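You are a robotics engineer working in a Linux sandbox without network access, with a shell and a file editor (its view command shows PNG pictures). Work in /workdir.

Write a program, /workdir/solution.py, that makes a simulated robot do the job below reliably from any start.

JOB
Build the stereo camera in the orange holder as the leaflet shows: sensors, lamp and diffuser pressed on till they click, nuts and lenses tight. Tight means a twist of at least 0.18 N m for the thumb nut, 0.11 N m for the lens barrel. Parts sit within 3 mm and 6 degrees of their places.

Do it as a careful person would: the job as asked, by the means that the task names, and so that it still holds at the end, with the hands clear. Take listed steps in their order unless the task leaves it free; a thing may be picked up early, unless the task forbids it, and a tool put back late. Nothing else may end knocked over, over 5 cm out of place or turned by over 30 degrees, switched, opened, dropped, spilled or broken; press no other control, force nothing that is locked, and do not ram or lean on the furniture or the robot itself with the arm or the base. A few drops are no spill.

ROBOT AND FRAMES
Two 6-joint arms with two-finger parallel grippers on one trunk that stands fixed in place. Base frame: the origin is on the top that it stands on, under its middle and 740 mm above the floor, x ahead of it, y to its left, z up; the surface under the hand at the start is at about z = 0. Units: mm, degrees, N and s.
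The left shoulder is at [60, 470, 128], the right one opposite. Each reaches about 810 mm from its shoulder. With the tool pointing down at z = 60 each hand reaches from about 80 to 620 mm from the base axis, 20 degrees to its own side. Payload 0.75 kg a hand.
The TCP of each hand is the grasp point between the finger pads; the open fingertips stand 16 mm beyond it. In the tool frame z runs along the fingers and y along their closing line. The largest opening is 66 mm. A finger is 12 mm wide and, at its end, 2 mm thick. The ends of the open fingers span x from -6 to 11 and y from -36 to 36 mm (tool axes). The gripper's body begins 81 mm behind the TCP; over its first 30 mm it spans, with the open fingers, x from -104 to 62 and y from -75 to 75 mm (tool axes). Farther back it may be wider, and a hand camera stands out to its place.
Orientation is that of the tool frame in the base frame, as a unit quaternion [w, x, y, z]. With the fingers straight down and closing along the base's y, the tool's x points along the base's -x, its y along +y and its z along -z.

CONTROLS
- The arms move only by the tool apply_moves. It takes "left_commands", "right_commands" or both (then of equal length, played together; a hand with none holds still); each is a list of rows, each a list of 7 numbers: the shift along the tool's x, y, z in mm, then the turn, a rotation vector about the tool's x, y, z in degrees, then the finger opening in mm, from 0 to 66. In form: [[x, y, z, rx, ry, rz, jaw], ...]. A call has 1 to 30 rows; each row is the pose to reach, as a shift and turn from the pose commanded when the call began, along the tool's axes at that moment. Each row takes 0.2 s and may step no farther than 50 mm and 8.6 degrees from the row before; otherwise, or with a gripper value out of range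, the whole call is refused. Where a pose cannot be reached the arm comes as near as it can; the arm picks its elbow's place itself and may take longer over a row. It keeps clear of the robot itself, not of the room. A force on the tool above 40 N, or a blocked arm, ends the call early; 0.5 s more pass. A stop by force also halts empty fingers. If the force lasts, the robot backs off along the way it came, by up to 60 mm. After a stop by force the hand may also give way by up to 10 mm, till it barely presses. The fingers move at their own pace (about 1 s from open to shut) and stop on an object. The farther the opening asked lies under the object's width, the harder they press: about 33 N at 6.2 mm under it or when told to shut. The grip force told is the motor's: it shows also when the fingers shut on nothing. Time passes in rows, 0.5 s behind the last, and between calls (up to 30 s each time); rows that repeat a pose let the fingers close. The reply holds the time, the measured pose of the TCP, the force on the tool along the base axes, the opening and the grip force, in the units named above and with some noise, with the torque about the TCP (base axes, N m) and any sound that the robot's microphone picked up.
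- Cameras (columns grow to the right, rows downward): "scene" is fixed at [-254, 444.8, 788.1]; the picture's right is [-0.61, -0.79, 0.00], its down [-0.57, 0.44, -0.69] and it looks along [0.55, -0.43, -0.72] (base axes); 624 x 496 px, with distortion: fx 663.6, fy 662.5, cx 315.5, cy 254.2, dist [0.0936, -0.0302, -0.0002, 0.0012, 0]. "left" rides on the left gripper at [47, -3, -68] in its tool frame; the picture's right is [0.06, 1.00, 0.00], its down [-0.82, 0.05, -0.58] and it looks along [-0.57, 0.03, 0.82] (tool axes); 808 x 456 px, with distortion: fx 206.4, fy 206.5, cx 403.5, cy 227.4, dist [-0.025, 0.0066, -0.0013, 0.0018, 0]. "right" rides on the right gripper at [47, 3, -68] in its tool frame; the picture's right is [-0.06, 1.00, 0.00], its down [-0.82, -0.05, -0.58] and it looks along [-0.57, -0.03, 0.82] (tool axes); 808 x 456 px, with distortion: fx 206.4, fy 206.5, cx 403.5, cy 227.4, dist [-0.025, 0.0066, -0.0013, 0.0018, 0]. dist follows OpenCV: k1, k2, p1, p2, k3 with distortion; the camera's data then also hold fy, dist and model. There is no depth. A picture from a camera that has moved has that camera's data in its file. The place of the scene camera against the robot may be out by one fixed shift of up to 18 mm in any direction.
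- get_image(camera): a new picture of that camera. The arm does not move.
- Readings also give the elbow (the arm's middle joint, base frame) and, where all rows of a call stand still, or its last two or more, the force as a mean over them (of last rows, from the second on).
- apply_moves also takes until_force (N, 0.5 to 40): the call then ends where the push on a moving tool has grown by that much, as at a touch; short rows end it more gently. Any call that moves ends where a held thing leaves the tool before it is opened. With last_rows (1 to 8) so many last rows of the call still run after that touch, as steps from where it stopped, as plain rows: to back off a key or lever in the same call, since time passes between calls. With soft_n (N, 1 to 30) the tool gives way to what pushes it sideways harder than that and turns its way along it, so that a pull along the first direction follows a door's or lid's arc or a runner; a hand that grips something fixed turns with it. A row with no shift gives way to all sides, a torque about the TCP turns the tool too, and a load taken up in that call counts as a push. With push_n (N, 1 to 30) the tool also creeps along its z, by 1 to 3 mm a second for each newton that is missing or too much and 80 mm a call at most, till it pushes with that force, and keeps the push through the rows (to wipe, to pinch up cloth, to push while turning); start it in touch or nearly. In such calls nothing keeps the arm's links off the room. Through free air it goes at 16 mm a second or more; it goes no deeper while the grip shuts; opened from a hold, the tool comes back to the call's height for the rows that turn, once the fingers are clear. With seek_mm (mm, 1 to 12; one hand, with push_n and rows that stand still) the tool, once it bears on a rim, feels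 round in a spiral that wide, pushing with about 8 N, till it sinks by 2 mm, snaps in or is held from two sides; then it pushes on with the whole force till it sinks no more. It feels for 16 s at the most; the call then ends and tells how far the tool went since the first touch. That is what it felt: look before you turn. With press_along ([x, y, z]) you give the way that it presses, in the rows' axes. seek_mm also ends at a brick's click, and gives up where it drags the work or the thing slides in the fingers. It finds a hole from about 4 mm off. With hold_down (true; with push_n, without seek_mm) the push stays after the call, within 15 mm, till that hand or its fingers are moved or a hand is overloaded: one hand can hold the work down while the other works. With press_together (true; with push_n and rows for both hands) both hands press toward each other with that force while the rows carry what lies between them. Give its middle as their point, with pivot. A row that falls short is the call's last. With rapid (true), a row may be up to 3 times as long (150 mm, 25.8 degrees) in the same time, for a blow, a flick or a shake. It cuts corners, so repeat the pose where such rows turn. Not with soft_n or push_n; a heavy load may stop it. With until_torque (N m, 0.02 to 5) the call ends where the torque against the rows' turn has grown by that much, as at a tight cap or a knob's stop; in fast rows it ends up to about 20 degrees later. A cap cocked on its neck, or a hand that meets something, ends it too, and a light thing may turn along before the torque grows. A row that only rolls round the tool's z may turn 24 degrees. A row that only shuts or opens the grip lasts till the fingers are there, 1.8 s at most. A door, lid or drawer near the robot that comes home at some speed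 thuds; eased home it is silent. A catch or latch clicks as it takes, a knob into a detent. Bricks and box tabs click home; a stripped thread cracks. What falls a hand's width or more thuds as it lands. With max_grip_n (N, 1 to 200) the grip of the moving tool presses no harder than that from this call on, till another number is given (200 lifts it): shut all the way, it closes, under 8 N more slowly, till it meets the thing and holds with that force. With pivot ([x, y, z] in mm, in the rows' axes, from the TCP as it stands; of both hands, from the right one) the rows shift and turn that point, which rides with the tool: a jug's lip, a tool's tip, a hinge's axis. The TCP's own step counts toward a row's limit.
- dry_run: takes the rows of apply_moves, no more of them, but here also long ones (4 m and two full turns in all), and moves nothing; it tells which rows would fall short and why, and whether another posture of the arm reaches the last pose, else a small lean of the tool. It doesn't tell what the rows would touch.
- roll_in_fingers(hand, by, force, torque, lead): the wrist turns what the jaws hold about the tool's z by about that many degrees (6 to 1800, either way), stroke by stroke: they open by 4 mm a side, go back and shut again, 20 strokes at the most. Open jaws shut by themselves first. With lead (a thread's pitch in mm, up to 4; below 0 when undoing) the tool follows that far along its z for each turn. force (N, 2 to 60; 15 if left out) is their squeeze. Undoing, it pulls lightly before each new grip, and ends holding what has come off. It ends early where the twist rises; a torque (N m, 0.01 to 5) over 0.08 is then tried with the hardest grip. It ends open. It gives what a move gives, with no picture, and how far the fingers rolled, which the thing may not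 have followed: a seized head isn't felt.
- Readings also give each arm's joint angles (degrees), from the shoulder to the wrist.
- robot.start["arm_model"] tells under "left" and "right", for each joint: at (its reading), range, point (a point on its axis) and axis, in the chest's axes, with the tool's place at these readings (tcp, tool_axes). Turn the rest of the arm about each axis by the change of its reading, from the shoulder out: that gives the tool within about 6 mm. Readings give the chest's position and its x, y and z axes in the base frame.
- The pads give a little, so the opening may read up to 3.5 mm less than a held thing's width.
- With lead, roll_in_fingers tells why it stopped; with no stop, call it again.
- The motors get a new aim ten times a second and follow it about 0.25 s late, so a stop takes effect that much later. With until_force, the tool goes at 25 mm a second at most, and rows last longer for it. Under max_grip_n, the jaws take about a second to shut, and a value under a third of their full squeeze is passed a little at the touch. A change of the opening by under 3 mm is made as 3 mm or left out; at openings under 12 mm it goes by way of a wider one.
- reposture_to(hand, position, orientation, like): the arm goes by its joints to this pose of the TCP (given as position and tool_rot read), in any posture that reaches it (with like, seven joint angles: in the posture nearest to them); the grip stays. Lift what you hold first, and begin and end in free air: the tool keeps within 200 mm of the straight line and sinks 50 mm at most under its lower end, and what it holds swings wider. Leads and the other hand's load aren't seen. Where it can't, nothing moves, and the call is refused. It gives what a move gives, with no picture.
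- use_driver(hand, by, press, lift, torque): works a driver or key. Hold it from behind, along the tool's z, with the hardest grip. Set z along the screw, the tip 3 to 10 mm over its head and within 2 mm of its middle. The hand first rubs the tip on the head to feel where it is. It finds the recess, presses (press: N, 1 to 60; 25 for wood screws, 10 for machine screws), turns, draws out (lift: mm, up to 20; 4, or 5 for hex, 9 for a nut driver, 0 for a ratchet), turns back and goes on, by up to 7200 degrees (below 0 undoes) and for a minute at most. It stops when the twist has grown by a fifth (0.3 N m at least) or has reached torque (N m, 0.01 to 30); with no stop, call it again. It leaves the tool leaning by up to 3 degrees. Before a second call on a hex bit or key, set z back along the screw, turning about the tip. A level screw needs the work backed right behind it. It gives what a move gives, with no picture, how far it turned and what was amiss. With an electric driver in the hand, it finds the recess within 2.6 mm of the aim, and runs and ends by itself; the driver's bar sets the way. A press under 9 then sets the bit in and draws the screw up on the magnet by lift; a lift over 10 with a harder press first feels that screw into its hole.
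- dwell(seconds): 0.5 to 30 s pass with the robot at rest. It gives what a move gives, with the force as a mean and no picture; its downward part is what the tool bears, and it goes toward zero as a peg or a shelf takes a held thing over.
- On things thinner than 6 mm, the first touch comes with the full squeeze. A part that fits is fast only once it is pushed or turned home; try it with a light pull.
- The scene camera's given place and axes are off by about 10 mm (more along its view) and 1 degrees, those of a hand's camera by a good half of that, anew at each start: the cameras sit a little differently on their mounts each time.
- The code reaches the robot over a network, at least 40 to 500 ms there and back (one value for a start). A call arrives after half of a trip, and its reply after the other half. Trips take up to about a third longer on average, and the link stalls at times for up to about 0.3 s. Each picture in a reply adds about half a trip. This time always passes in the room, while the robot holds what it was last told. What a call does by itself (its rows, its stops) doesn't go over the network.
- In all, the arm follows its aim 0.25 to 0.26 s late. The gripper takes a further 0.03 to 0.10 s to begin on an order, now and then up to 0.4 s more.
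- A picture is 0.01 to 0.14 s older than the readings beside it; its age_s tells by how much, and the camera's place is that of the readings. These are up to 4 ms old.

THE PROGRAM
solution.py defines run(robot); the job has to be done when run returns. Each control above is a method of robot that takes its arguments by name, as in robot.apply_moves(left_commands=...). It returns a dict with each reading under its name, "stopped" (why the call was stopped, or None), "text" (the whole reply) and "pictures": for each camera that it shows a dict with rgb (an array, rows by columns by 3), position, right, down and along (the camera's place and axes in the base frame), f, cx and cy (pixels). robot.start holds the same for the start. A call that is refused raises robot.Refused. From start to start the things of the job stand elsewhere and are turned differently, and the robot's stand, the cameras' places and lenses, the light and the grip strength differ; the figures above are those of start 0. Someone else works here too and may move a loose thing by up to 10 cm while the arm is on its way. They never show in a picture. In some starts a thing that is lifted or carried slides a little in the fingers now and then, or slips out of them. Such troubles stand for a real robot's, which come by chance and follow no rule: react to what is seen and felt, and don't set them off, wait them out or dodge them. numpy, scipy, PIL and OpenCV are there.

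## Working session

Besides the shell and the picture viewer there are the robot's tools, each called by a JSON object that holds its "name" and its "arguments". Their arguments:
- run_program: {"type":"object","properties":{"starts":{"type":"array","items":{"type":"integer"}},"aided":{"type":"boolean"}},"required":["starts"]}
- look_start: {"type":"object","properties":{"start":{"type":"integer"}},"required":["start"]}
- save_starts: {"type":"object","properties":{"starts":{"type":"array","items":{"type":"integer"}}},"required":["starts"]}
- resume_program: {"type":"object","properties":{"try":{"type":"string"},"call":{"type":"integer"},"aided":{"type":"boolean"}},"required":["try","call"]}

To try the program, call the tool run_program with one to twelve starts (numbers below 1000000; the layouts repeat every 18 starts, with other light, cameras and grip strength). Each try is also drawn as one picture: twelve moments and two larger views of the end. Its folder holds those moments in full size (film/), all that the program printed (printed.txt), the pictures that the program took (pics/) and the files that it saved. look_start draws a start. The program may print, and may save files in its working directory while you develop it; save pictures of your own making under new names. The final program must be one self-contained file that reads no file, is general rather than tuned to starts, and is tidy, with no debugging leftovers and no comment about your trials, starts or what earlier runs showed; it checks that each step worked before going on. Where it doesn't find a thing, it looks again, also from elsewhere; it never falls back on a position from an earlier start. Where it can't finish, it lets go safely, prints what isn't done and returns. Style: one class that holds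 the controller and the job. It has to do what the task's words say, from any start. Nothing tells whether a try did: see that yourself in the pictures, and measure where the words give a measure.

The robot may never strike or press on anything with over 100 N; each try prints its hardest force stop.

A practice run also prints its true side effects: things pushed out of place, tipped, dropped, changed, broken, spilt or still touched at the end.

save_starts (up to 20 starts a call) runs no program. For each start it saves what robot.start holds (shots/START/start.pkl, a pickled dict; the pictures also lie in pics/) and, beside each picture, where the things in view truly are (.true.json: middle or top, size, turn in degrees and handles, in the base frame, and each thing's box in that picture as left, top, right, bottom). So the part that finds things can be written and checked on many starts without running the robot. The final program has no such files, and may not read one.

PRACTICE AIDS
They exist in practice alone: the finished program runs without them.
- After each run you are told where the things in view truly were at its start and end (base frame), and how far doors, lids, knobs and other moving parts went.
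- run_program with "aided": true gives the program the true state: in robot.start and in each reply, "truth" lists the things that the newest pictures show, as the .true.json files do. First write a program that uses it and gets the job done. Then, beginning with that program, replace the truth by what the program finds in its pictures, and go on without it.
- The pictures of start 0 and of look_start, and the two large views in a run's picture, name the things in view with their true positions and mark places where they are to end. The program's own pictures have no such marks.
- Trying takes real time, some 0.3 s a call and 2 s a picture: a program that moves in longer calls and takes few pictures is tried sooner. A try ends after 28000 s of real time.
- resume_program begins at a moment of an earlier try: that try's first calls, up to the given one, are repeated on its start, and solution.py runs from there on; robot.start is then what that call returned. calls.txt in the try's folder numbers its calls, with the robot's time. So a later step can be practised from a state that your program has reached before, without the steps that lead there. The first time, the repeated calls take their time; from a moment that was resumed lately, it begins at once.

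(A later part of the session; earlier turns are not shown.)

{"name": "run_program", "arguments": {"starts": [19,21,23,25,27,29,32,33], "aided": true}}

```text
start 19: the program ran to its end; ended at 9 s after 9 calls; force stops 0; side effects: none; picture: runs/007_start19/film.png
truly, at the start (base frame, mm): camera housing middle [47.0, 264.0, 24.0], turned -12.0 degrees; camera board middle [339.0, 405.0, 8.0], turned -62.0 degrees; camera cover middle [477.0, -189.0, 15.0], turned 112.0 degrees; image sensor middle [510.0, 521.0, 7.0], turned 117.0 degrees; thumb nut middle [275.0, 281.0, 6.0], turned 168.0 degrees; lens barrel middle [259.0, -265.0, 14.0], turned -164.0 degrees; image sensor middle [277.0, 192.0, 7.0], turned -141.0 degrees; thumb nut middle [247.0, 87.0, 6.0], turned -35.0 degrees; lens barrel middle [155.0, 132.0, 14.0], turned -11.0 degrees; fill lamp middle [237.0, -108.0, 11.0], turned -178.0 degrees; lamp diffuser middle [229.0, -26.0, 8.0], turned 26.0 degrees; camera leaflet middle [534.0, 234.0, 133.0], turned -94.0 degrees
truly, at the end (base frame, mm): camera housing middle [47.0, 264.0, 24.0], turned -12.0 degrees; camera board middle [339.0, 405.0, 8.0], turned -62.0 degrees; camera cover middle [477.0, -189.0, 15.0], turned 112.0 degrees; image sensor middle [510.0, 521.0, 7.0], turned 117.0 degrees; thumb nut middle [275.0, 281.0, 6.0], turned 168.0 degrees; lens barrel middle [259.0, -265.0, 14.0], turned -164.0 degrees; image sensor middle [277.0, 192.0, 7.0], turned -141.0 degrees; thumb nut middle [247.0, 87.0, 6.0], turned -35.0 degrees; lens barrel middle [155.0, 132.0, 14.0], turned -11.0 degrees; fill lamp middle [237.0, -108.0, 11.0], turned -178.0 degrees; lamp diffuser middle [229.0, -26.0, 8.0],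 turned 26.0 degrees
None [array([-2.7,  1.6, -3.7,  0.2,  0.5, -0.1]), array([ 4.8,  2. , -7.7, -0.3,  1.6,  0. ])]
None [array([ 0.5, -4. , -7.3,  0.9,  0.5, -0.1]), array([ 1.3,  1. ,  1.7, -0.3,  0.6,  0.1])]
None [array([-0.6, -2.2, -5.1,  1.1, -0.6, -0.2]), array([ 1.4,  2.5,  2.4, -0.5, -0.1,  0. ])]
real 1798094582.3076437 1798094596.0434458

start 21: the program ran to its end; ended at 7 s after 9 calls; force stops 0; side effects: none; picture: runs/007_start21/film.png
truly, at the start (base frame, mm): camera housing middle [200.0, 130.0, 24.0], turned 120.0 degrees; camera board middle [407.0, 347.0, 8.0], turned 76.0 degrees; camera cover middle [568.0, -343.0, 15.0], turned 161.0 degrees; image sensor middle [309.0, -12.0, 7.0], turned -111.0 degrees; thumb nut middle [195.0, -48.0, 6.0], turned 89.0 degrees; lens barrel middle [390.0, -172.0, 14.0], turned 3.0 degrees; image sensor middle [557.0, 274.0, 7.0], turned -71.0 degrees; thumb nut middle [332.0, -137.0, 6.0], turned -129.0 degrees; lens barrel middle [155.0, -314.0, 14.0], turned -89.0 degrees; fill lamp middle [315.0, -404.0, 11.0], turned 146.0 degrees; lamp diffuser middle [361.0, -287.0, 8.0], turned 33.0 degrees; camera leaflet middle [639.0, -20.0, 133.0], turned -90.0 degrees
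truly, at the end (base frame, mm): camera housing middle [200.0, 130.0, 24.0], turned 120.0 degrees; camera board middle [407.0, 347.0, 8.0], turned 76.0 degrees; camera cover middle [568.0, -343.0, 15.0], turned 161.0 degrees; image sensor middle [309.0, -12.0, 7.0], turned -111.0 degrees; thumb nut middle [195.0, -48.0, 6.0], turned 89.0 degrees; lens barrel middle [390.0, -172.0, 14.0], turned 3.0 degrees; image sensor middle [557.0, 274.0, 7.0], turned -71.0 degrees; thumb nut middle [332.0, -137.0, 6.0], turned -129.0 degrees; lens barrel middle [155.0, -314.0, 14.0], turned -89.0 degrees; fill lamp middle [315.0, -404.0, 11.0], turned 146.0 degrees; lamp diffuser middle [361.0, -287.0, 8.0], turned 33.0 degrees
None [array([ 0.2, -2.7, -7.5,  0.6,  1.6,  0. ]), array([-4.4, -1.2, -2.5, -0.5,  0.8,  0.1])]
None [array([ 3. , -1.9, -1.5,  0.5,  0.3, -0.1]), array([ 2.9,  2.4, -6.3, -0.8,  0.5,  0.1])]
None [array([ 0.2, -2.6, -0.6,  0.5, -0.2, -0.1]), array([ 0.4,  3.1, -2.4, -0.6, -0.3,  0.1])]
real 1798094581.857376 1798094592.0685399

start 23: the program ran to its end; ended at 7 s after 9 calls; force stops 0; side effects: none; picture: runs/007_start23/film.png
truly, at the start (base frame, mm): camera housing middle [180.0, 341.0, 24.0], turned -16.0 degrees; camera board middle [381.0, 1.0, 8.0], turned 101.0 degrees; camera cover middle [412.0, -238.0, 15.0], turned -86.0 degrees; image sensor middle [289.0, 192.0, 7.0], turned 72.0 degrees; thumb nut middle [270.0, -108.0, 6.0], turned 8.0 degrees; lens barrel middle [212.0, -400.0, 14.0], turned -58.0 degrees; image sensor middle [152.0, 216.0, 7.0], turned 106.0 degrees; thumb nut middle [329.0, -203.0, 6.0], turned 168.0 degrees; lens barrel middle [338.0, -132.0, 14.0], turned 22.0 degrees; fill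 lamp middle [252.0, -234.0, 11.0], turned -119.0 degrees; lamp diffuser middle [202.0, -329.0, 8.0], turned -99.0 degrees; camera leaflet middle [536.0, 140.0, 133.0], turned -90.0 degrees
truly, at the end (base frame, mm): camera housing middle [180.0, 341.0, 24.0], turned -16.0 degrees; camera cover middle [412.0, -238.0, 15.0], turned -86.0 degrees; image sensor middle [289.0, 192.0, 7.0], turned 72.0 degrees; thumb nut middle [270.0, -108.0, 6.0], turned 8.0 degrees; lens barrel middle [212.0, -400.0, 14.0], turned -58.0 degrees; image sensor middle [152.0, 216.0, 7.0], turned 106.0 degrees; thumb nut middle [329.0, -203.0, 6.0], turned 168.0 degrees; lens barrel middle [338.0, -132.0, 14.0], turned 22.0 degrees; fill lamp middle [252.0, -234.0, 11.0], turned -119.0 degrees; lamp diffuser middle [202.0, -329.0, 8.0], turned -99.0 degrees
None [array([-1.1, -0.2, -9.5,  0.5,  1.9, -0.1]), array([-2.1,  0. , -1. , -0.3,  0.2, -0.1])]
None [array([ 2.9, -4. , -2. ,  0.6,  0.7, -0.1]), array([ 3.2,  3.9, -6.5, -0.8,  0.7,  0. ])]
None [array([-0.2, -1.9, -1.8,  0.7, -0.3, -0.1]), array([-1.2,  5.5, -4.6, -0.8, -0.5,  0.1])]
real 1798094582.6663687 1798094594.3738313

start 25: the program ran to its end; ended at 11 s after 9 calls; force stops 0; side effects: none; picture: runs/007_start25/film.png
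truly, at the start (base frame, mm): camera housing middle [199.0, 208.0, 24.0], turned -115.0 degrees; camera board middle [358.0, 399.0, 8.0], turned -126.0 degrees; camera cover middle [235.0, -4.0, 15.0], turned 133.0 degrees; image sensor middle [578.0, 352.0, 7.0], turned -36.0 degrees; thumb nut middle [399.0, -46.0, 6.0], turned -96.0 degrees; lens barrel middle [153.0, -223.0, 14.0], turned 83.0 degrees; image sensor middle [512.0, 444.0, 7.0], turned -15.0 degrees; thumb nut middle [321.0, 159.0, 6.0], turned 94.0 degrees; lens barrel middle [450.0, 98.0, 14.0], turned -44.0 degrees; fill lamp middle [436.0, -102.0, 11.0], turned -59.0 degrees; lamp diffuser middle [465.0, -321.0, 8.0], turned -148.0 degrees; camera leaflet middle [628.0, 68.0, 133.0], turned -92.0 degrees
truly, at the end (base frame, mm): camera housing middle [199.0, 208.0, 24.0], turned -115.0 degrees; camera board middle [358.0, 399.0, 8.0], turned -126.0 degrees; camera cover middle [235.0, -4.0, 15.0], turned 133.0 degrees; image sensor middle [578.0, 352.0, 7.0], turned -36.0 degrees; thumb nut middle [399.0, -46.0, 6.0], turned -96.0 degrees; lens barrel middle [153.0, -223.0, 14.0], turned 83.0 degrees; image sensor middle [512.0, 444.0, 7.0], turned -15.0 degrees; thumb nut middle [321.0, 159.0, 6.0], turned 94.0 degrees; lens barrel middle [450.0, 98.0, 14.0], turned -44.0 degrees; fill lamp middle [436.0, -102.0, 11.0], turned -59.0 degrees; lamp diffuser middle [465.0, -321.0, 8.0], turned -148.0 degrees
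None [array([-2.8,  0.3, -1. ,  0. ,  0.3, -0.1]), array([-2.1, -0.5, -1.9, -0.2,  0.9, -0.1])]
None [array([ 3.3, -2. , -6.2,  0.8,  0.6, -0.2]), array([ 2.4,  1.7, -3.9, -0.5,  0.7,  0. ])]
None [array([ 0. , -2.8, -3.7,  0.9, -0.5, -0.2]), array([-1. ,  1.7, -1. , -0.5, -0.2,  0. ])]
real 1798094601.799195 1798094612.7171335

start 27: the program ran to its end; ended at 6 s after 9 calls; force stops 0; side effects: none; picture: runs/007_start27/film.png
truly, at the start (base frame, mm): camera housing middle [322.0, 379.0, 24.0], turned -61.0 degrees; camera board middle [51.0, 205.0, 8.0], turned 54.0 degrees; camera cover middle [274.0, -191.0, 15.0], turned -123.0 degrees; image sensor middle [470.0, 519.0, 7.0], turned 128.0 degrees; thumb nut middle [47.0, -162.0, 6.0], turned -163.0 degrees; lens barrel middle [113.0, -89.0, 14.0], turned -174.0 degrees; image sensor middle [219.0, 166.0, 7.0], turned -111.0 degrees; thumb nut middle [179.0, 51.0, 6.0], turned -178.0 degrees; lens barrel middle [232.0, 92.0, 14.0], turned 90.0 degrees; fill lamp middle [124.0, 80.0, 11.0], turned -35.0 degrees; lamp diffuser middle [145.0, -257.0, 8.0], turned -153.0 degrees; camera leaflet middle [539.0, 130.0, 133.0], turned -90.0 degrees
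truly, at the end (base frame, mm): camera housing middle [322.0, 379.0, 24.0], turned -61.0 degrees; camera board middle [51.0, 205.0, 8.0], turned 54.0 degrees; camera cover middle [274.0, -191.0, 15.0], turned -123.0 degrees; image sensor middle [470.0, 519.0, 7.0], turned 128.0 degrees; thumb nut middle [47.0, -162.0, 6.0], turned -163.0 degrees; lens barrel middle [113.0, -89.0, 14.0], turned -174.0 degrees; image sensor middle [219.0, 166.0, 7.0], turned -111.0 degrees; thumb nut middle [179.0, 51.0, 6.0], turned -178.0 degrees; fill lamp middle [124.0, 80.0, 11.0], turned -35.0 degrees; lamp diffuser middle [145.0, -257.0, 8.0], turned -153.0 degrees
None [array([-3.2,  0.3, -1.8,  0.2,  0.6,  0. ]), array([  1.4,   0.3, -11.8,  -0.6,   1.6,  -0.1])]
None [array([ 2.7, -3. , -5.4,  0.8,  0.5, -0.1]), array([ 2.7,  1.1, -3.7, -0.8,  0.6, -0.1])]
None [array([-0.8, -1.9, -2.8,  0.8, -0.2, -0.2]), array([ 0.3,  2.5, -0.5, -0.5, -0.3, -0.1])]
real 1798094583.1423683 1798094594.4551392

start 29: the program ran to its end; ended at 10 s after 9 calls; force stops 0; side effects: none; picture: runs/007_start29/film.png
truly, at the start (base frame, mm): camera housing middle [83.0, 328.0, 24.0], turned -173.0 degrees; camera board middle [260.0, 427.0, 8.0], turned 112.0 degrees; camera cover middle [391.0, -186.0, 15.0], turned -157.0 degrees; image sensor middle [375.0, 469.0, 7.0], turned -152.0 degrees; thumb nut middle [239.0, -272.0, 6.0], turned 71.0 degrees; lens barrel middle [174.0, -226.0, 14.0], turned 133.0 degrees; image sensor middle [150.0, 159.0, 7.0], turned -44.0 degrees; thumb nut middle [267.0, -29.0, 6.0], turned 50.0 degrees; lens barrel middle [140.0, 63.0, 14.0], turned 33.0 degrees; fill lamp middle [4.0, -150.0, 11.0], turned -120.0 degrees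; lamp diffuser middle [155.0, -8.0, 8.0], turned -169.0 degrees; camera leaflet middle [464.0, 134.0, 133.0], turned -93.0 degrees
truly, at the end (base frame, mm): camera housing middle [83.0, 328.0, 24.0], turned -173.0 degrees; camera board middle [260.0, 427.0, 8.0], turned 112.0 degrees; camera cover middle [391.0, -186.0, 15.0], turned -157.0 degrees; image sensor middle [375.0, 469.0, 7.0], turned -152.0 degrees; thumb nut middle [239.0, -272.0, 6.0], turned 71.0 degrees; lens barrel middle [174.0, -226.0, 14.0], turned 133.0 degrees; image sensor middle [150.0, 159.0, 7.0], turned -44.0 degrees; thumb nut middle [267.0, -29.0, 6.0], turned 50.0 degrees; lens barrel middle [140.0, 63.0, 14.0], turned 33.0 degrees; fill lamp middle [4.0, -150.0, 11.0], turned -120.0 degrees; lamp diffuser middle [155.0, -8.0, 8.0], turned -169.0 degrees; camera leaflet middle [464.0, 134.0, 133.0], turned -93.0 degrees
None [array([-4.5,  1. , -2.8,  0.3,  0.5,  0. ]), array([  0.9,  -1.1, -11.2,  -0.8,   1.9,  -0.1])]
None [array([ 1.4, -2.7, -4.8,  0.7,  0.7, -0.2]), array([ 3. ,  1.9, -3.3, -0.5,  0.6,  0. ])]
None [array([-1.3, -1.8, -3.3,  0.7, -0.3, -0.3]), array([-1.1,  1.8, -1. , -0.3, -0.3,  0.1])]
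real 1798094603.755685 1798094614.3069172

start 32: the program ran to its end; ended at 7 s after 9 calls; force stops 0; side effects: none; picture: runs/007_start32/film.png
truly, at the start (base frame, mm): camera housing middle [45.0, 179.0, 24.0], turned -89.0 degrees; camera board middle [235.0, 359.0, 8.0], turned 16.0 degrees; camera cover middle [330.0, -23.0, 15.0], turned 97.0 degrees; image sensor middle [312.0, 108.0, 7.0], turned 134.0 degrees; thumb nut middle [268.0, -199.0, 6.0], turned -21.0 degrees; lens barrel middle [231.0, -475.0, 14.0], turned -95.0 degrees; image sensor middle [230.0, 189.0, 7.0], turned -45.0 degrees; thumb nut middle [178.0, -34.0, 6.0], turned -30.0 degrees; lens barrel middle [137.0, -355.0, 14.0], turned -50.0 degrees; fill lamp middle [131.0, -190.0, 11.0], turned -59.0 degrees; lamp diffuser middle [343.0, -228.0, 8.0], turned -33.0 degrees; camera leaflet middle [489.0, -20.0, 133.0], turned -90.0 degrees
truly, at the end (base frame, mm): camera housing middle [45.0, 179.0, 24.0], turned -89.0 degrees; camera board middle [235.0, 359.0, 8.0], turned 16.0 degrees; thumb nut middle [268.0, -199.0, 6.0], turned -21.0 degrees; lens barrel middle [231.0, -475.0, 14.0], turned -95.0 degrees; image sensor middle [230.0, 189.0, 7.0], turned -45.0 degrees; thumb nut middle [178.0, -34.0, 6.0], turned -30.0 degrees; lens barrel middle [137.0, -355.0, 14.0], turned -50.0 degrees; fill lamp middle [131.0, -190.0, 11.0], turned -59.0 degrees; lamp diffuser middle [343.0, -228.0, 8.0], turned -33.0 degrees
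None [array([ 0.6,  0. , -7.7,  0.5,  1.8, -0.1]), array([-4. ,  0.2, -1.9, -0.3,  0.5, -0.1])]
None [array([ 2.6, -1.1, -0.8,  0.5,  0.3,  0. ]), array([ 2.1,  4.2, -6.7, -0.9,  0.5,  0. ])]
None [array([-1.6, -2.7, -0.2,  0.7, -0.1,  0. ]), array([-1.2,  2.4, -4.7, -1. , -0.5,  0. ])]
real 1798094601.346973 1798094610.565376

start 33: the program ran to its end; ended at 6 s after 9 calls; force stops 0; side effects: none; picture: runs/007_start33/film.png
truly, at the start (base frame, mm): camera housing middle [-4.0, 281.0, 24.0], turned 67.0 degrees; camera board middle [208.0, 363.0, 8.0], turned 64.0 degrees; camera cover middle [485.0, -253.0, 15.0], turned -56.0 degrees; image sensor middle [347.0, 115.0, 7.0], turned -93.0 degrees; thumb nut middle [137.0, 71.0, 6.0], turned -170.0 degrees; lens barrel middle [126.0, -280.0, 14.0], turned 124.0 degrees; image sensor middle [474.0, 427.0, 7.0], turned 67.0 degrees; thumb nut middle [198.0, 74.0, 6.0], turned -119.0 degrees; lens barrel middle [374.0, -246.0, 14.0], turned 154.0 degrees; fill lamp middle [166.0, -9.0, 11.0], turned -106.0 degrees; lamp diffuser middle [329.0, -378.0, 8.0], turned -101.0 degrees; camera leaflet middle [502.0, 132.0, 133.0], turned -99.0 degrees
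truly, at the end (base frame, mm): camera housing middle [-4.0, 281.0, 24.0], turned 67.0 degrees; camera board middle [208.0, 363.0, 8.0], turned 64.0 degrees; camera cover middle [485.0, -253.0, 15.0], turned -56.0 degrees; image sensor middle [347.0, 115.0, 7.0], turned -93.0 degrees; thumb nut middle [137.0, 71.0, 6.0], turned -170.0 degrees; lens barrel middle [126.0, -280.0, 14.0], turned 124.0 degrees; image sensor middle [474.0, 427.0, 7.0], turned 67.0 degrees; thumb nut middle [198.0, 74.0, 6.0], turned -119.0 degrees; lens barrel middle [374.0, -246.0, 14.0], turned 154.0 degrees; fill lamp middle [166.0, -9.0, 11.0], turned -106.0 degrees; lamp diffuser middle [329.0, -378.0, 8.0], turned -101.0 degrees
None [array([-3. ,  1.2, -4.2,  0.3,  1.4,  0. ]), array([-1. , -1.3, -2.5, -0.3,  0.3,  0. ])]
None [array([ 3.5, -1.9, -3.9,  0.6,  0.6,  0. ]), array([ 3.1,  2.3, -6.9, -1.1,  0.5,  0. ])]
None [array([-0.6, -2.7, -0.6,  0.3, -0.1,  0. ]), array([ 0.6,  3.6, -3.5, -1.1, -0.3,  0.1])]
real 1798094603.1407943 1798094612.1436749
```

```bash
cd /workdir; tail -qn1 runs/007*/printed.txt; cat runs/007_start19/printed.txt
```

```text
real 1798094582.3076437 1798094596.0434458
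real 1798094581.857376 1798094592.0685399
real 1798094582.6663687 1798094594.3738313
real 1798094601.799195 1798094612.7171335
real 1798094583.1423683 1798094594.4551392
real 1798094603.755685 1798094614.3069172
real 1798094601.346973 1798094610.565376
real 1798094603.1407943 1798094612.1436749
None [array([-2.7,  1.6, -3.7,  0.2,  0.5, -0.1]), array([ 4.8,  2. , -7.7, -0.3,  1.6,  0. ])]
None [array([ 0.5, -4. , -7.3,  0.9,  0.5, -0.1]), array([ 1.3,  1. ,  1.7, -0.3,  0.6,  0.1])]
None [array([-0.6, -2.2, -5.1,  1.1, -0.6, -0.2]), array([ 1.4,  2.5,  2.4, -0.5, -0.1,  0. ])]
real 1798094582.3076437 1798094596.0434458
```

```bash
cd /workdir; ls; ls dev src v runs; wc -l dev/*.py src/*.py
```

```text
dev
pics
runs
shots
solution.py
src
start0
v
dev:
base0.py
cat.sh
chk1.py
chk2.py
dyn1.py
dyn2.py
exp1.py
exp2.py
exp3.py
exp4.py
exp5.py
fing.pkl
fing.py
fing2.py
geo.pkl
geo1.py
geo2.py
geo3.py
kin0.py
kin1.py
mont.py
shape0.py
util.py
vis0.py

runs:
002_start1
003_start0
004_start0
005_start0
005_start2
006_start0
007_start19
007_start21
007_start23
007_start25
007_start27
007_start29
007_start32
007_start33

src:
a_geometry.py

v:
a.png
b.png
m_left0.png
m_left1.png
m_right0.png
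m_right1.png
m_scene0.png
m_scene1.png
   46 dev/base0.py
   14 dev/chk1.py
    7 dev/chk2.py
   15 dev/dyn1.py
   19 dev/dyn2.py
   13 dev/exp1.py
   41 dev/exp2.py
   17 dev/exp3.py
   23 dev/exp4.py
   14 dev/exp5.py
   18 dev/fing.py
   67 dev/fing2.py
   21 dev/geo1.py
    8 dev/geo2.py
   72 dev/geo3.py
   27 dev/kin0.py
   24 dev/kin1.py
   24 dev/mont.py
  127 dev/shape0.py
   11 dev/util.py
   45 dev/vis0.py
  127 src/a_geometry.py
  780 total
```

```bash
cd /workdir; cat src/a_geometry.py; cat dev/util.py dev/vis0.py dev/base0.py
```

```text
"""Builds the stereo camera in the orange holder, in the order of the leaflet.

Units are mm, degrees, N and s. Poses are 4 x 4 matrices; a part's frame lies in the middle of its
underside, with x along its length.
"""
import itertools
from collections import namedtuple
from types import SimpleNamespace

import cv2
import numpy as np
from numpy.linalg import inv, norm
from scipy.spatial import ConvexHull
from scipy.spatial.transform import Rotation

RAD = np.pi / 180
HANDS = ("left", "right")


# ---------------------------------------------------------------------------------------- geometry

def turn(vector):
    """Rotation matrix of a rotation vector."""
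    return cv2.Rodrigues(np.array(vector, float) * RAD)[0]


def turn_vector(rotation):
    return Rotation.from_matrix(rotation).as_rotvec(degrees=True)


def frame(rotation=np.eye(3), place=(0, 0, 0)):
    pose = np.eye(4)
    pose[:3, :3], pose[:3, 3] = rotation, place
    return pose


def as_pose(six):
    """Pose of a shift followed by a rotation vector."""
    return frame(turn(six[3:]), six[:3])


def as_six(pose):
    return np.r_[pose[:3, 3], turn_vector(pose[:3, :3])]


def upright(x=0.0, y=0.0, z=0.0, yaw=0.0):
    return as_pose([x, y, z, 0, 0, yaw])


def pointing_down(x=0.0, y=0.0, z=0.0, yaw=0.0):
    """Tool pose with the fingers down and the camera looking along the yaw."""
    return upright(x, y, z, yaw) @ np.diag([-1.0, 1, -1, 1])


def raised(pose, height):
    return upright(z=height) @ pose


def mapped(pose, points):
    return points @ pose[:3, :3].T + pose[:3, 3]


def pose_gap(goal, pose):
    """Shift and turn from the pose to the goal, along the outer frame's axes."""
    return np.r_[goal[:3, 3] - pose[:3, 3], turn_vector(goal[:3, :3] @ pose[:3, :3].T)]


def between(first, second, share):
    gap = pose_gap(second, first) * share
    return frame(turn(gap[3:]) @ first[:3, :3], first[:3, 3] + gap[:3])


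def yaw_of(pose):
    return np.arctan2(-pose[0, 1], pose[1, 1]) / RAD


def tilt_of(pose):
    return np.arccos(np.clip(pose[2, 2], -1, 1)) / RAD


def wrapped(angle, period=360.0):
    return (angle + period / 2) % period - period / 2


def nearest_rotation(matrix):
    left, _, right = np.linalg.svd(matrix)
    return left @ right


# -------------------------------------------------------------------------------------- kinematics

Chain = namedtuple("Chain", "used axes points zero limits tool")


def make_chain(model, chest):
    """The six moving joints of an arm model, in the base frame."""
    used = [j for j, (low, high) in enumerate(model["range"]) if high > low]
    axes = np.array(model["axis"], float)[used]
    tool = frame(nearest_rotation(np.array(model["tool_axes"]).T), np.array(model["tcp"]) + chest)
    return Chain(used, axes / norm(axes, axis=1)[:, None], np.array(model["point"])[used] + chest,
                 np.array(model["at"])[used], np.array(model["range"])[used], tool)


def forward(chain, joints):
    """Tool pose, and how it shifts and turns with each joint."""
    pose, axes, points = np.eye(4), [], []
    for axis, point, angle in zip(chain.axes, chain.points, joints - chain.zero):
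        axes.append(pose[:3, :3] @ axis)
        points.append(mapped(pose, point))
        rotation = turn(axis * angle)
        pose = pose @ frame(rotation, point - rotation @ point)
    pose = pose @ chain.tool
    return pose, np.hstack([np.cross(axes, pose[:3, 3] - points) * RAD, axes]).T


def inverse(chain, goal, joints):
    """Joint angles near the given ones that reach the goal, or None."""
    joints = np.array(joints, float)
    for _ in range(25):
        pose, jacobian = forward(chain, joints)
        gap = pose_gap(goal, pose)
        if np.abs(gap).max() < 2e-3:
            return joints
        step = np.linalg.solve(jacobian.T @ jacobian + 1e-4 * np.eye(6), jacobian.T @ gap)
        joints += step * min(1, 25 / np.abs(step).max())
        joints[2] = max(joints[2], 15)
    return None
import cv2,numpy as np,pickle,glob
def mont(ims,cols,fn,scale=1.0,labels=None):
    ims=[cv2.resize(i,None,fx=scale,fy=scale,interpolation=cv2.INTER_CUBIC if scale>1 else cv2.INTER_AREA) for i in ims]
    h=max(i.shape[0] for i in ims); w=max(i.shape[1] for i in ims); rows=(len(ims)+cols-1)//cols
    M=np.zeros((rows*h,cols*w,3),np.uint8)
    for k,im in enumerate(ims):
        im=np.ascontiguousarray(im)
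        cv2.putText(im,str(k if labels is None else labels[k]),(4,16),0,0.5,(255,0,255),1)
        M[k//cols*h:k//cols*h+im.shape[0],k%cols*w:k%cols*w+im.shape[1]]=im
    cv2.imwrite(fn,M[...,::-1])
def load(n): return pickle.load(open(glob.glob(f'/workdir/runs/{n:03d}_*/data.pkl')[0],'rb'))
import numpy as np, cv2
from scipy.spatial.transform import Rotation as Rot
np.set_printoptions(precision=2,suppress=True,linewidth=200)
def q2R(q): return Rot.from_quat([q[1],q[2],q[3],q[0]]).as_matrix()
def rv(v): return Rot.from_rotvec(np.radians(v)).as_matrix()
def lg(R): return np.degrees(Rot.from_matrix(R).as_rotvec())
def T(R=None,p=(0,0,0)):
    M=np.eye(4); M[:3,:3]=np.eye(3) if R is None else R; M[:3,3]=p; return M
def X(x): return T(rv(x[3:6]),x[:3])
def unX(M): return np.r_[M[:3,3],lg(M[:3,:3])]
inv=np.linalg.inv
def ap(M,P): return P@M[:3,:3].T+M[:3,3]
def ortho(R):
    u,_,v=np.linalg.svd(R); return u@v
def camT(p): return T(ortho(np.c_[p['right'],p['down'],p['along']]),p['position'])
def toolT(r,h): return T(q2R(r[h+'_tool_rot']),r[h+'_position'])
class View:
    def __init__(s,p):
        s.p=p; s.rgb=p['rgb']; s.im=cv2.GaussianBlur(p['rgb'].astype(np.float32),(0,0),0.6)
        s.f=np.array([p['f'],p.get('fy',p['f'])]); s.c=np.array([p['cx'],p['cy']]); s.d=np.array(p.get('dist',np.zeros(5)),float)
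        s.T=camT(p); s.h,s.w=s.rgb.shape[:2]
    def proj(s,P):
        z=np.maximum(P[...,2],1e-3); x=np.clip(P[...,0]/z,-3,3); y=np.clip(P[...,1]/z,-3,3); r=x*x+y*y; k1,k2,p1,p2,k3=s.d
        g=1+r*(k1+r*(k2+r*k3))
        return np.stack([x*g+2*p1*x*y+p2*(r+2*x*x),y*g+p1*(r+2*y*y)+2*p2*x*y],-1)*s.f+s.c
    def rays(s,uv):
        K=np.array([[s.f[0],0,s.c[0]],[0,s.f[1],s.c[1]],[0,0,1]])
        q=cv2.undistortPointsIter(np.array(uv,float).reshape(-1,1,2),K,s.d,None,None,(3,30,1e-9)).reshape(-1,2)
        return np.c_[q,np.ones(len(q))]
    def samp(s,im,uv):
        uv=uv.astype(np.float32)
        return cv2.remap(im,uv[...,0],uv[...,1],cv2.INTER_CUBIC,borderMode=cv2.BORDER_REPLICATE)
    def peaks(s,uv,n,r,w=None,sig=None):
        """best edge along n; w: linear colour weights with polarity (falls along n) or None"""
        t=np.arange(-r-1,r+1.01,0.5)
        pr=s.samp(s.im,uv[:,None]+n[:,None]*t[None,:,None])
        g=pr[:,:-2]-pr[:,2:]; t=t[1:-1]
        g=np.linalg.norm(g,axis=2)/1.73 if w is None else g@np.array(w,np.float32)
        pk=(g[:,1:-1]>=g[:,:-2])&(g[:,1:-1]>g[:,2:])
        sc=np.where(pk,g[:,1:-1],0)*np.exp(-0.5*(t[1:-1]/(sig or r))**2)
        k=sc.argmax(1)+1; i=np.arange(len(k))
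        a,b,c=g[i,k-1],g[i,k],g[i,k+1]
        off=t[k]+0.25*(a-c)/np.minimum(a-2*b+c,-1e-6)
        ok=(sc.max(1)>0)&(uv[:,0]>3)&(uv[:,0]<s.w-4)&(uv[:,1]>3)&(uv[:,1]<s.h-4)
        return np.where(ok,off,0),np.where(ok,b,0)
import numpy as np, pickle, time, cv2
from scipy.spatial.transform import Rotation as Rot
np.set_printoptions(precision=2,suppress=True,linewidth=200)
def q2R(q): return Rot.from_quat([q[1],q[2],q[3],q[0]]).as_matrix()
def R2q(R):
    q=Rot.from_matrix(R).as_quat(); return [q[3],q[0],q[1],q[2]]
def rv(v): return Rot.from_rotvec(np.radians(v)).as_matrix()
DOWN=np.diag([-1.,1,-1])
def down(yaw=0,pitch=0,roll=0): return rv([0,0,yaw])@DOWN@rv([0,pitch,0])@rv([roll,0,0])
class B:
    def __init__(s,robot):
        s.r=robot; s.last=robot.start; s.log=[]; s.cmd={}; s.jaw={}
        for h in('left','right'):
            s.cmd[h]=s.pose(h); s.jaw[h]=min(66,s.last[h+'_width'])
    def pose(s,h): return np.array(s.last[h+'_position'],float),q2R(s.last[h+'_tool_rot'])
    def call(s,name,**k):
        t=time.time(); r=getattr(s.r,name)(**k)
        if 'left_position' in r: s.last=r
        s.log.append((name,k,{a:b for a,b in r.items() if a!='pictures'},{h:s.cmd[h] for h in s.cmd}))
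        s.dt=time.time()-t
        return r
    def go(s,h,p=None,R=None,jaw=None,step=40,astep=7,hold=0,**k):
        p0,R0=s.cmd[h]
        p=p0 if p is None else np.array(p,float); R=R0 if R is None else R
        if jaw is not None: s.jaw[h]=jaw
        while True:
            p0,R0=s.cmd[h]
            d=R0.T@(p-p0); w=np.degrees(Rot.from_matrix(R0.T@R).as_rotvec())
            n=int(max(1,np.ceil(np.linalg.norm(d)/step),np.ceil(np.linalg.norm(w)/astep)))
            m=min(n,30-hold)
            rows=[[*map(float,d*(i/n)),*map(float,w*(i/n)),float(s.jaw[h])] for i in range(1,m+1)]
            rows+= [rows[-1]]*hold
            s.cmd[h]=(p0+R0@d*(m/n),R0@rv(w*(m/n)))
            r=s.call('apply_moves',**{h+'_commands':rows},**k)
            if r['stopped']: print('STOP',r['stopped']); s.cmd[h]=s.pose(h); return r
            if m==n: return r
    def err(s,h):
        p,R=s.pose(h); p0,R0=s.cmd[h]
        return p-p0,np.degrees(Rot.from_matrix(R@R0.T).as_rotvec())
    def shot(s,cam,tag=''):
        r=s.call('get_image',camera=cam); p=dict(r['pictures'][cam]); p['tag']=tag; p['cam']=cam
        p['read']={a:b for a,b in s.last.items() if a not in('pictures','arm_model')}
        p['truth']=r.get('truth')
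        s.shots=getattr(s,'shots',[]); s.shots.append(p); return p
    def save(s):
        pickle.dump(dict(log=s.log,shots=getattr(s,'shots',[]),start={a:b for a,b in s.r.start.items()}),open('data.pkl','wb'))
```

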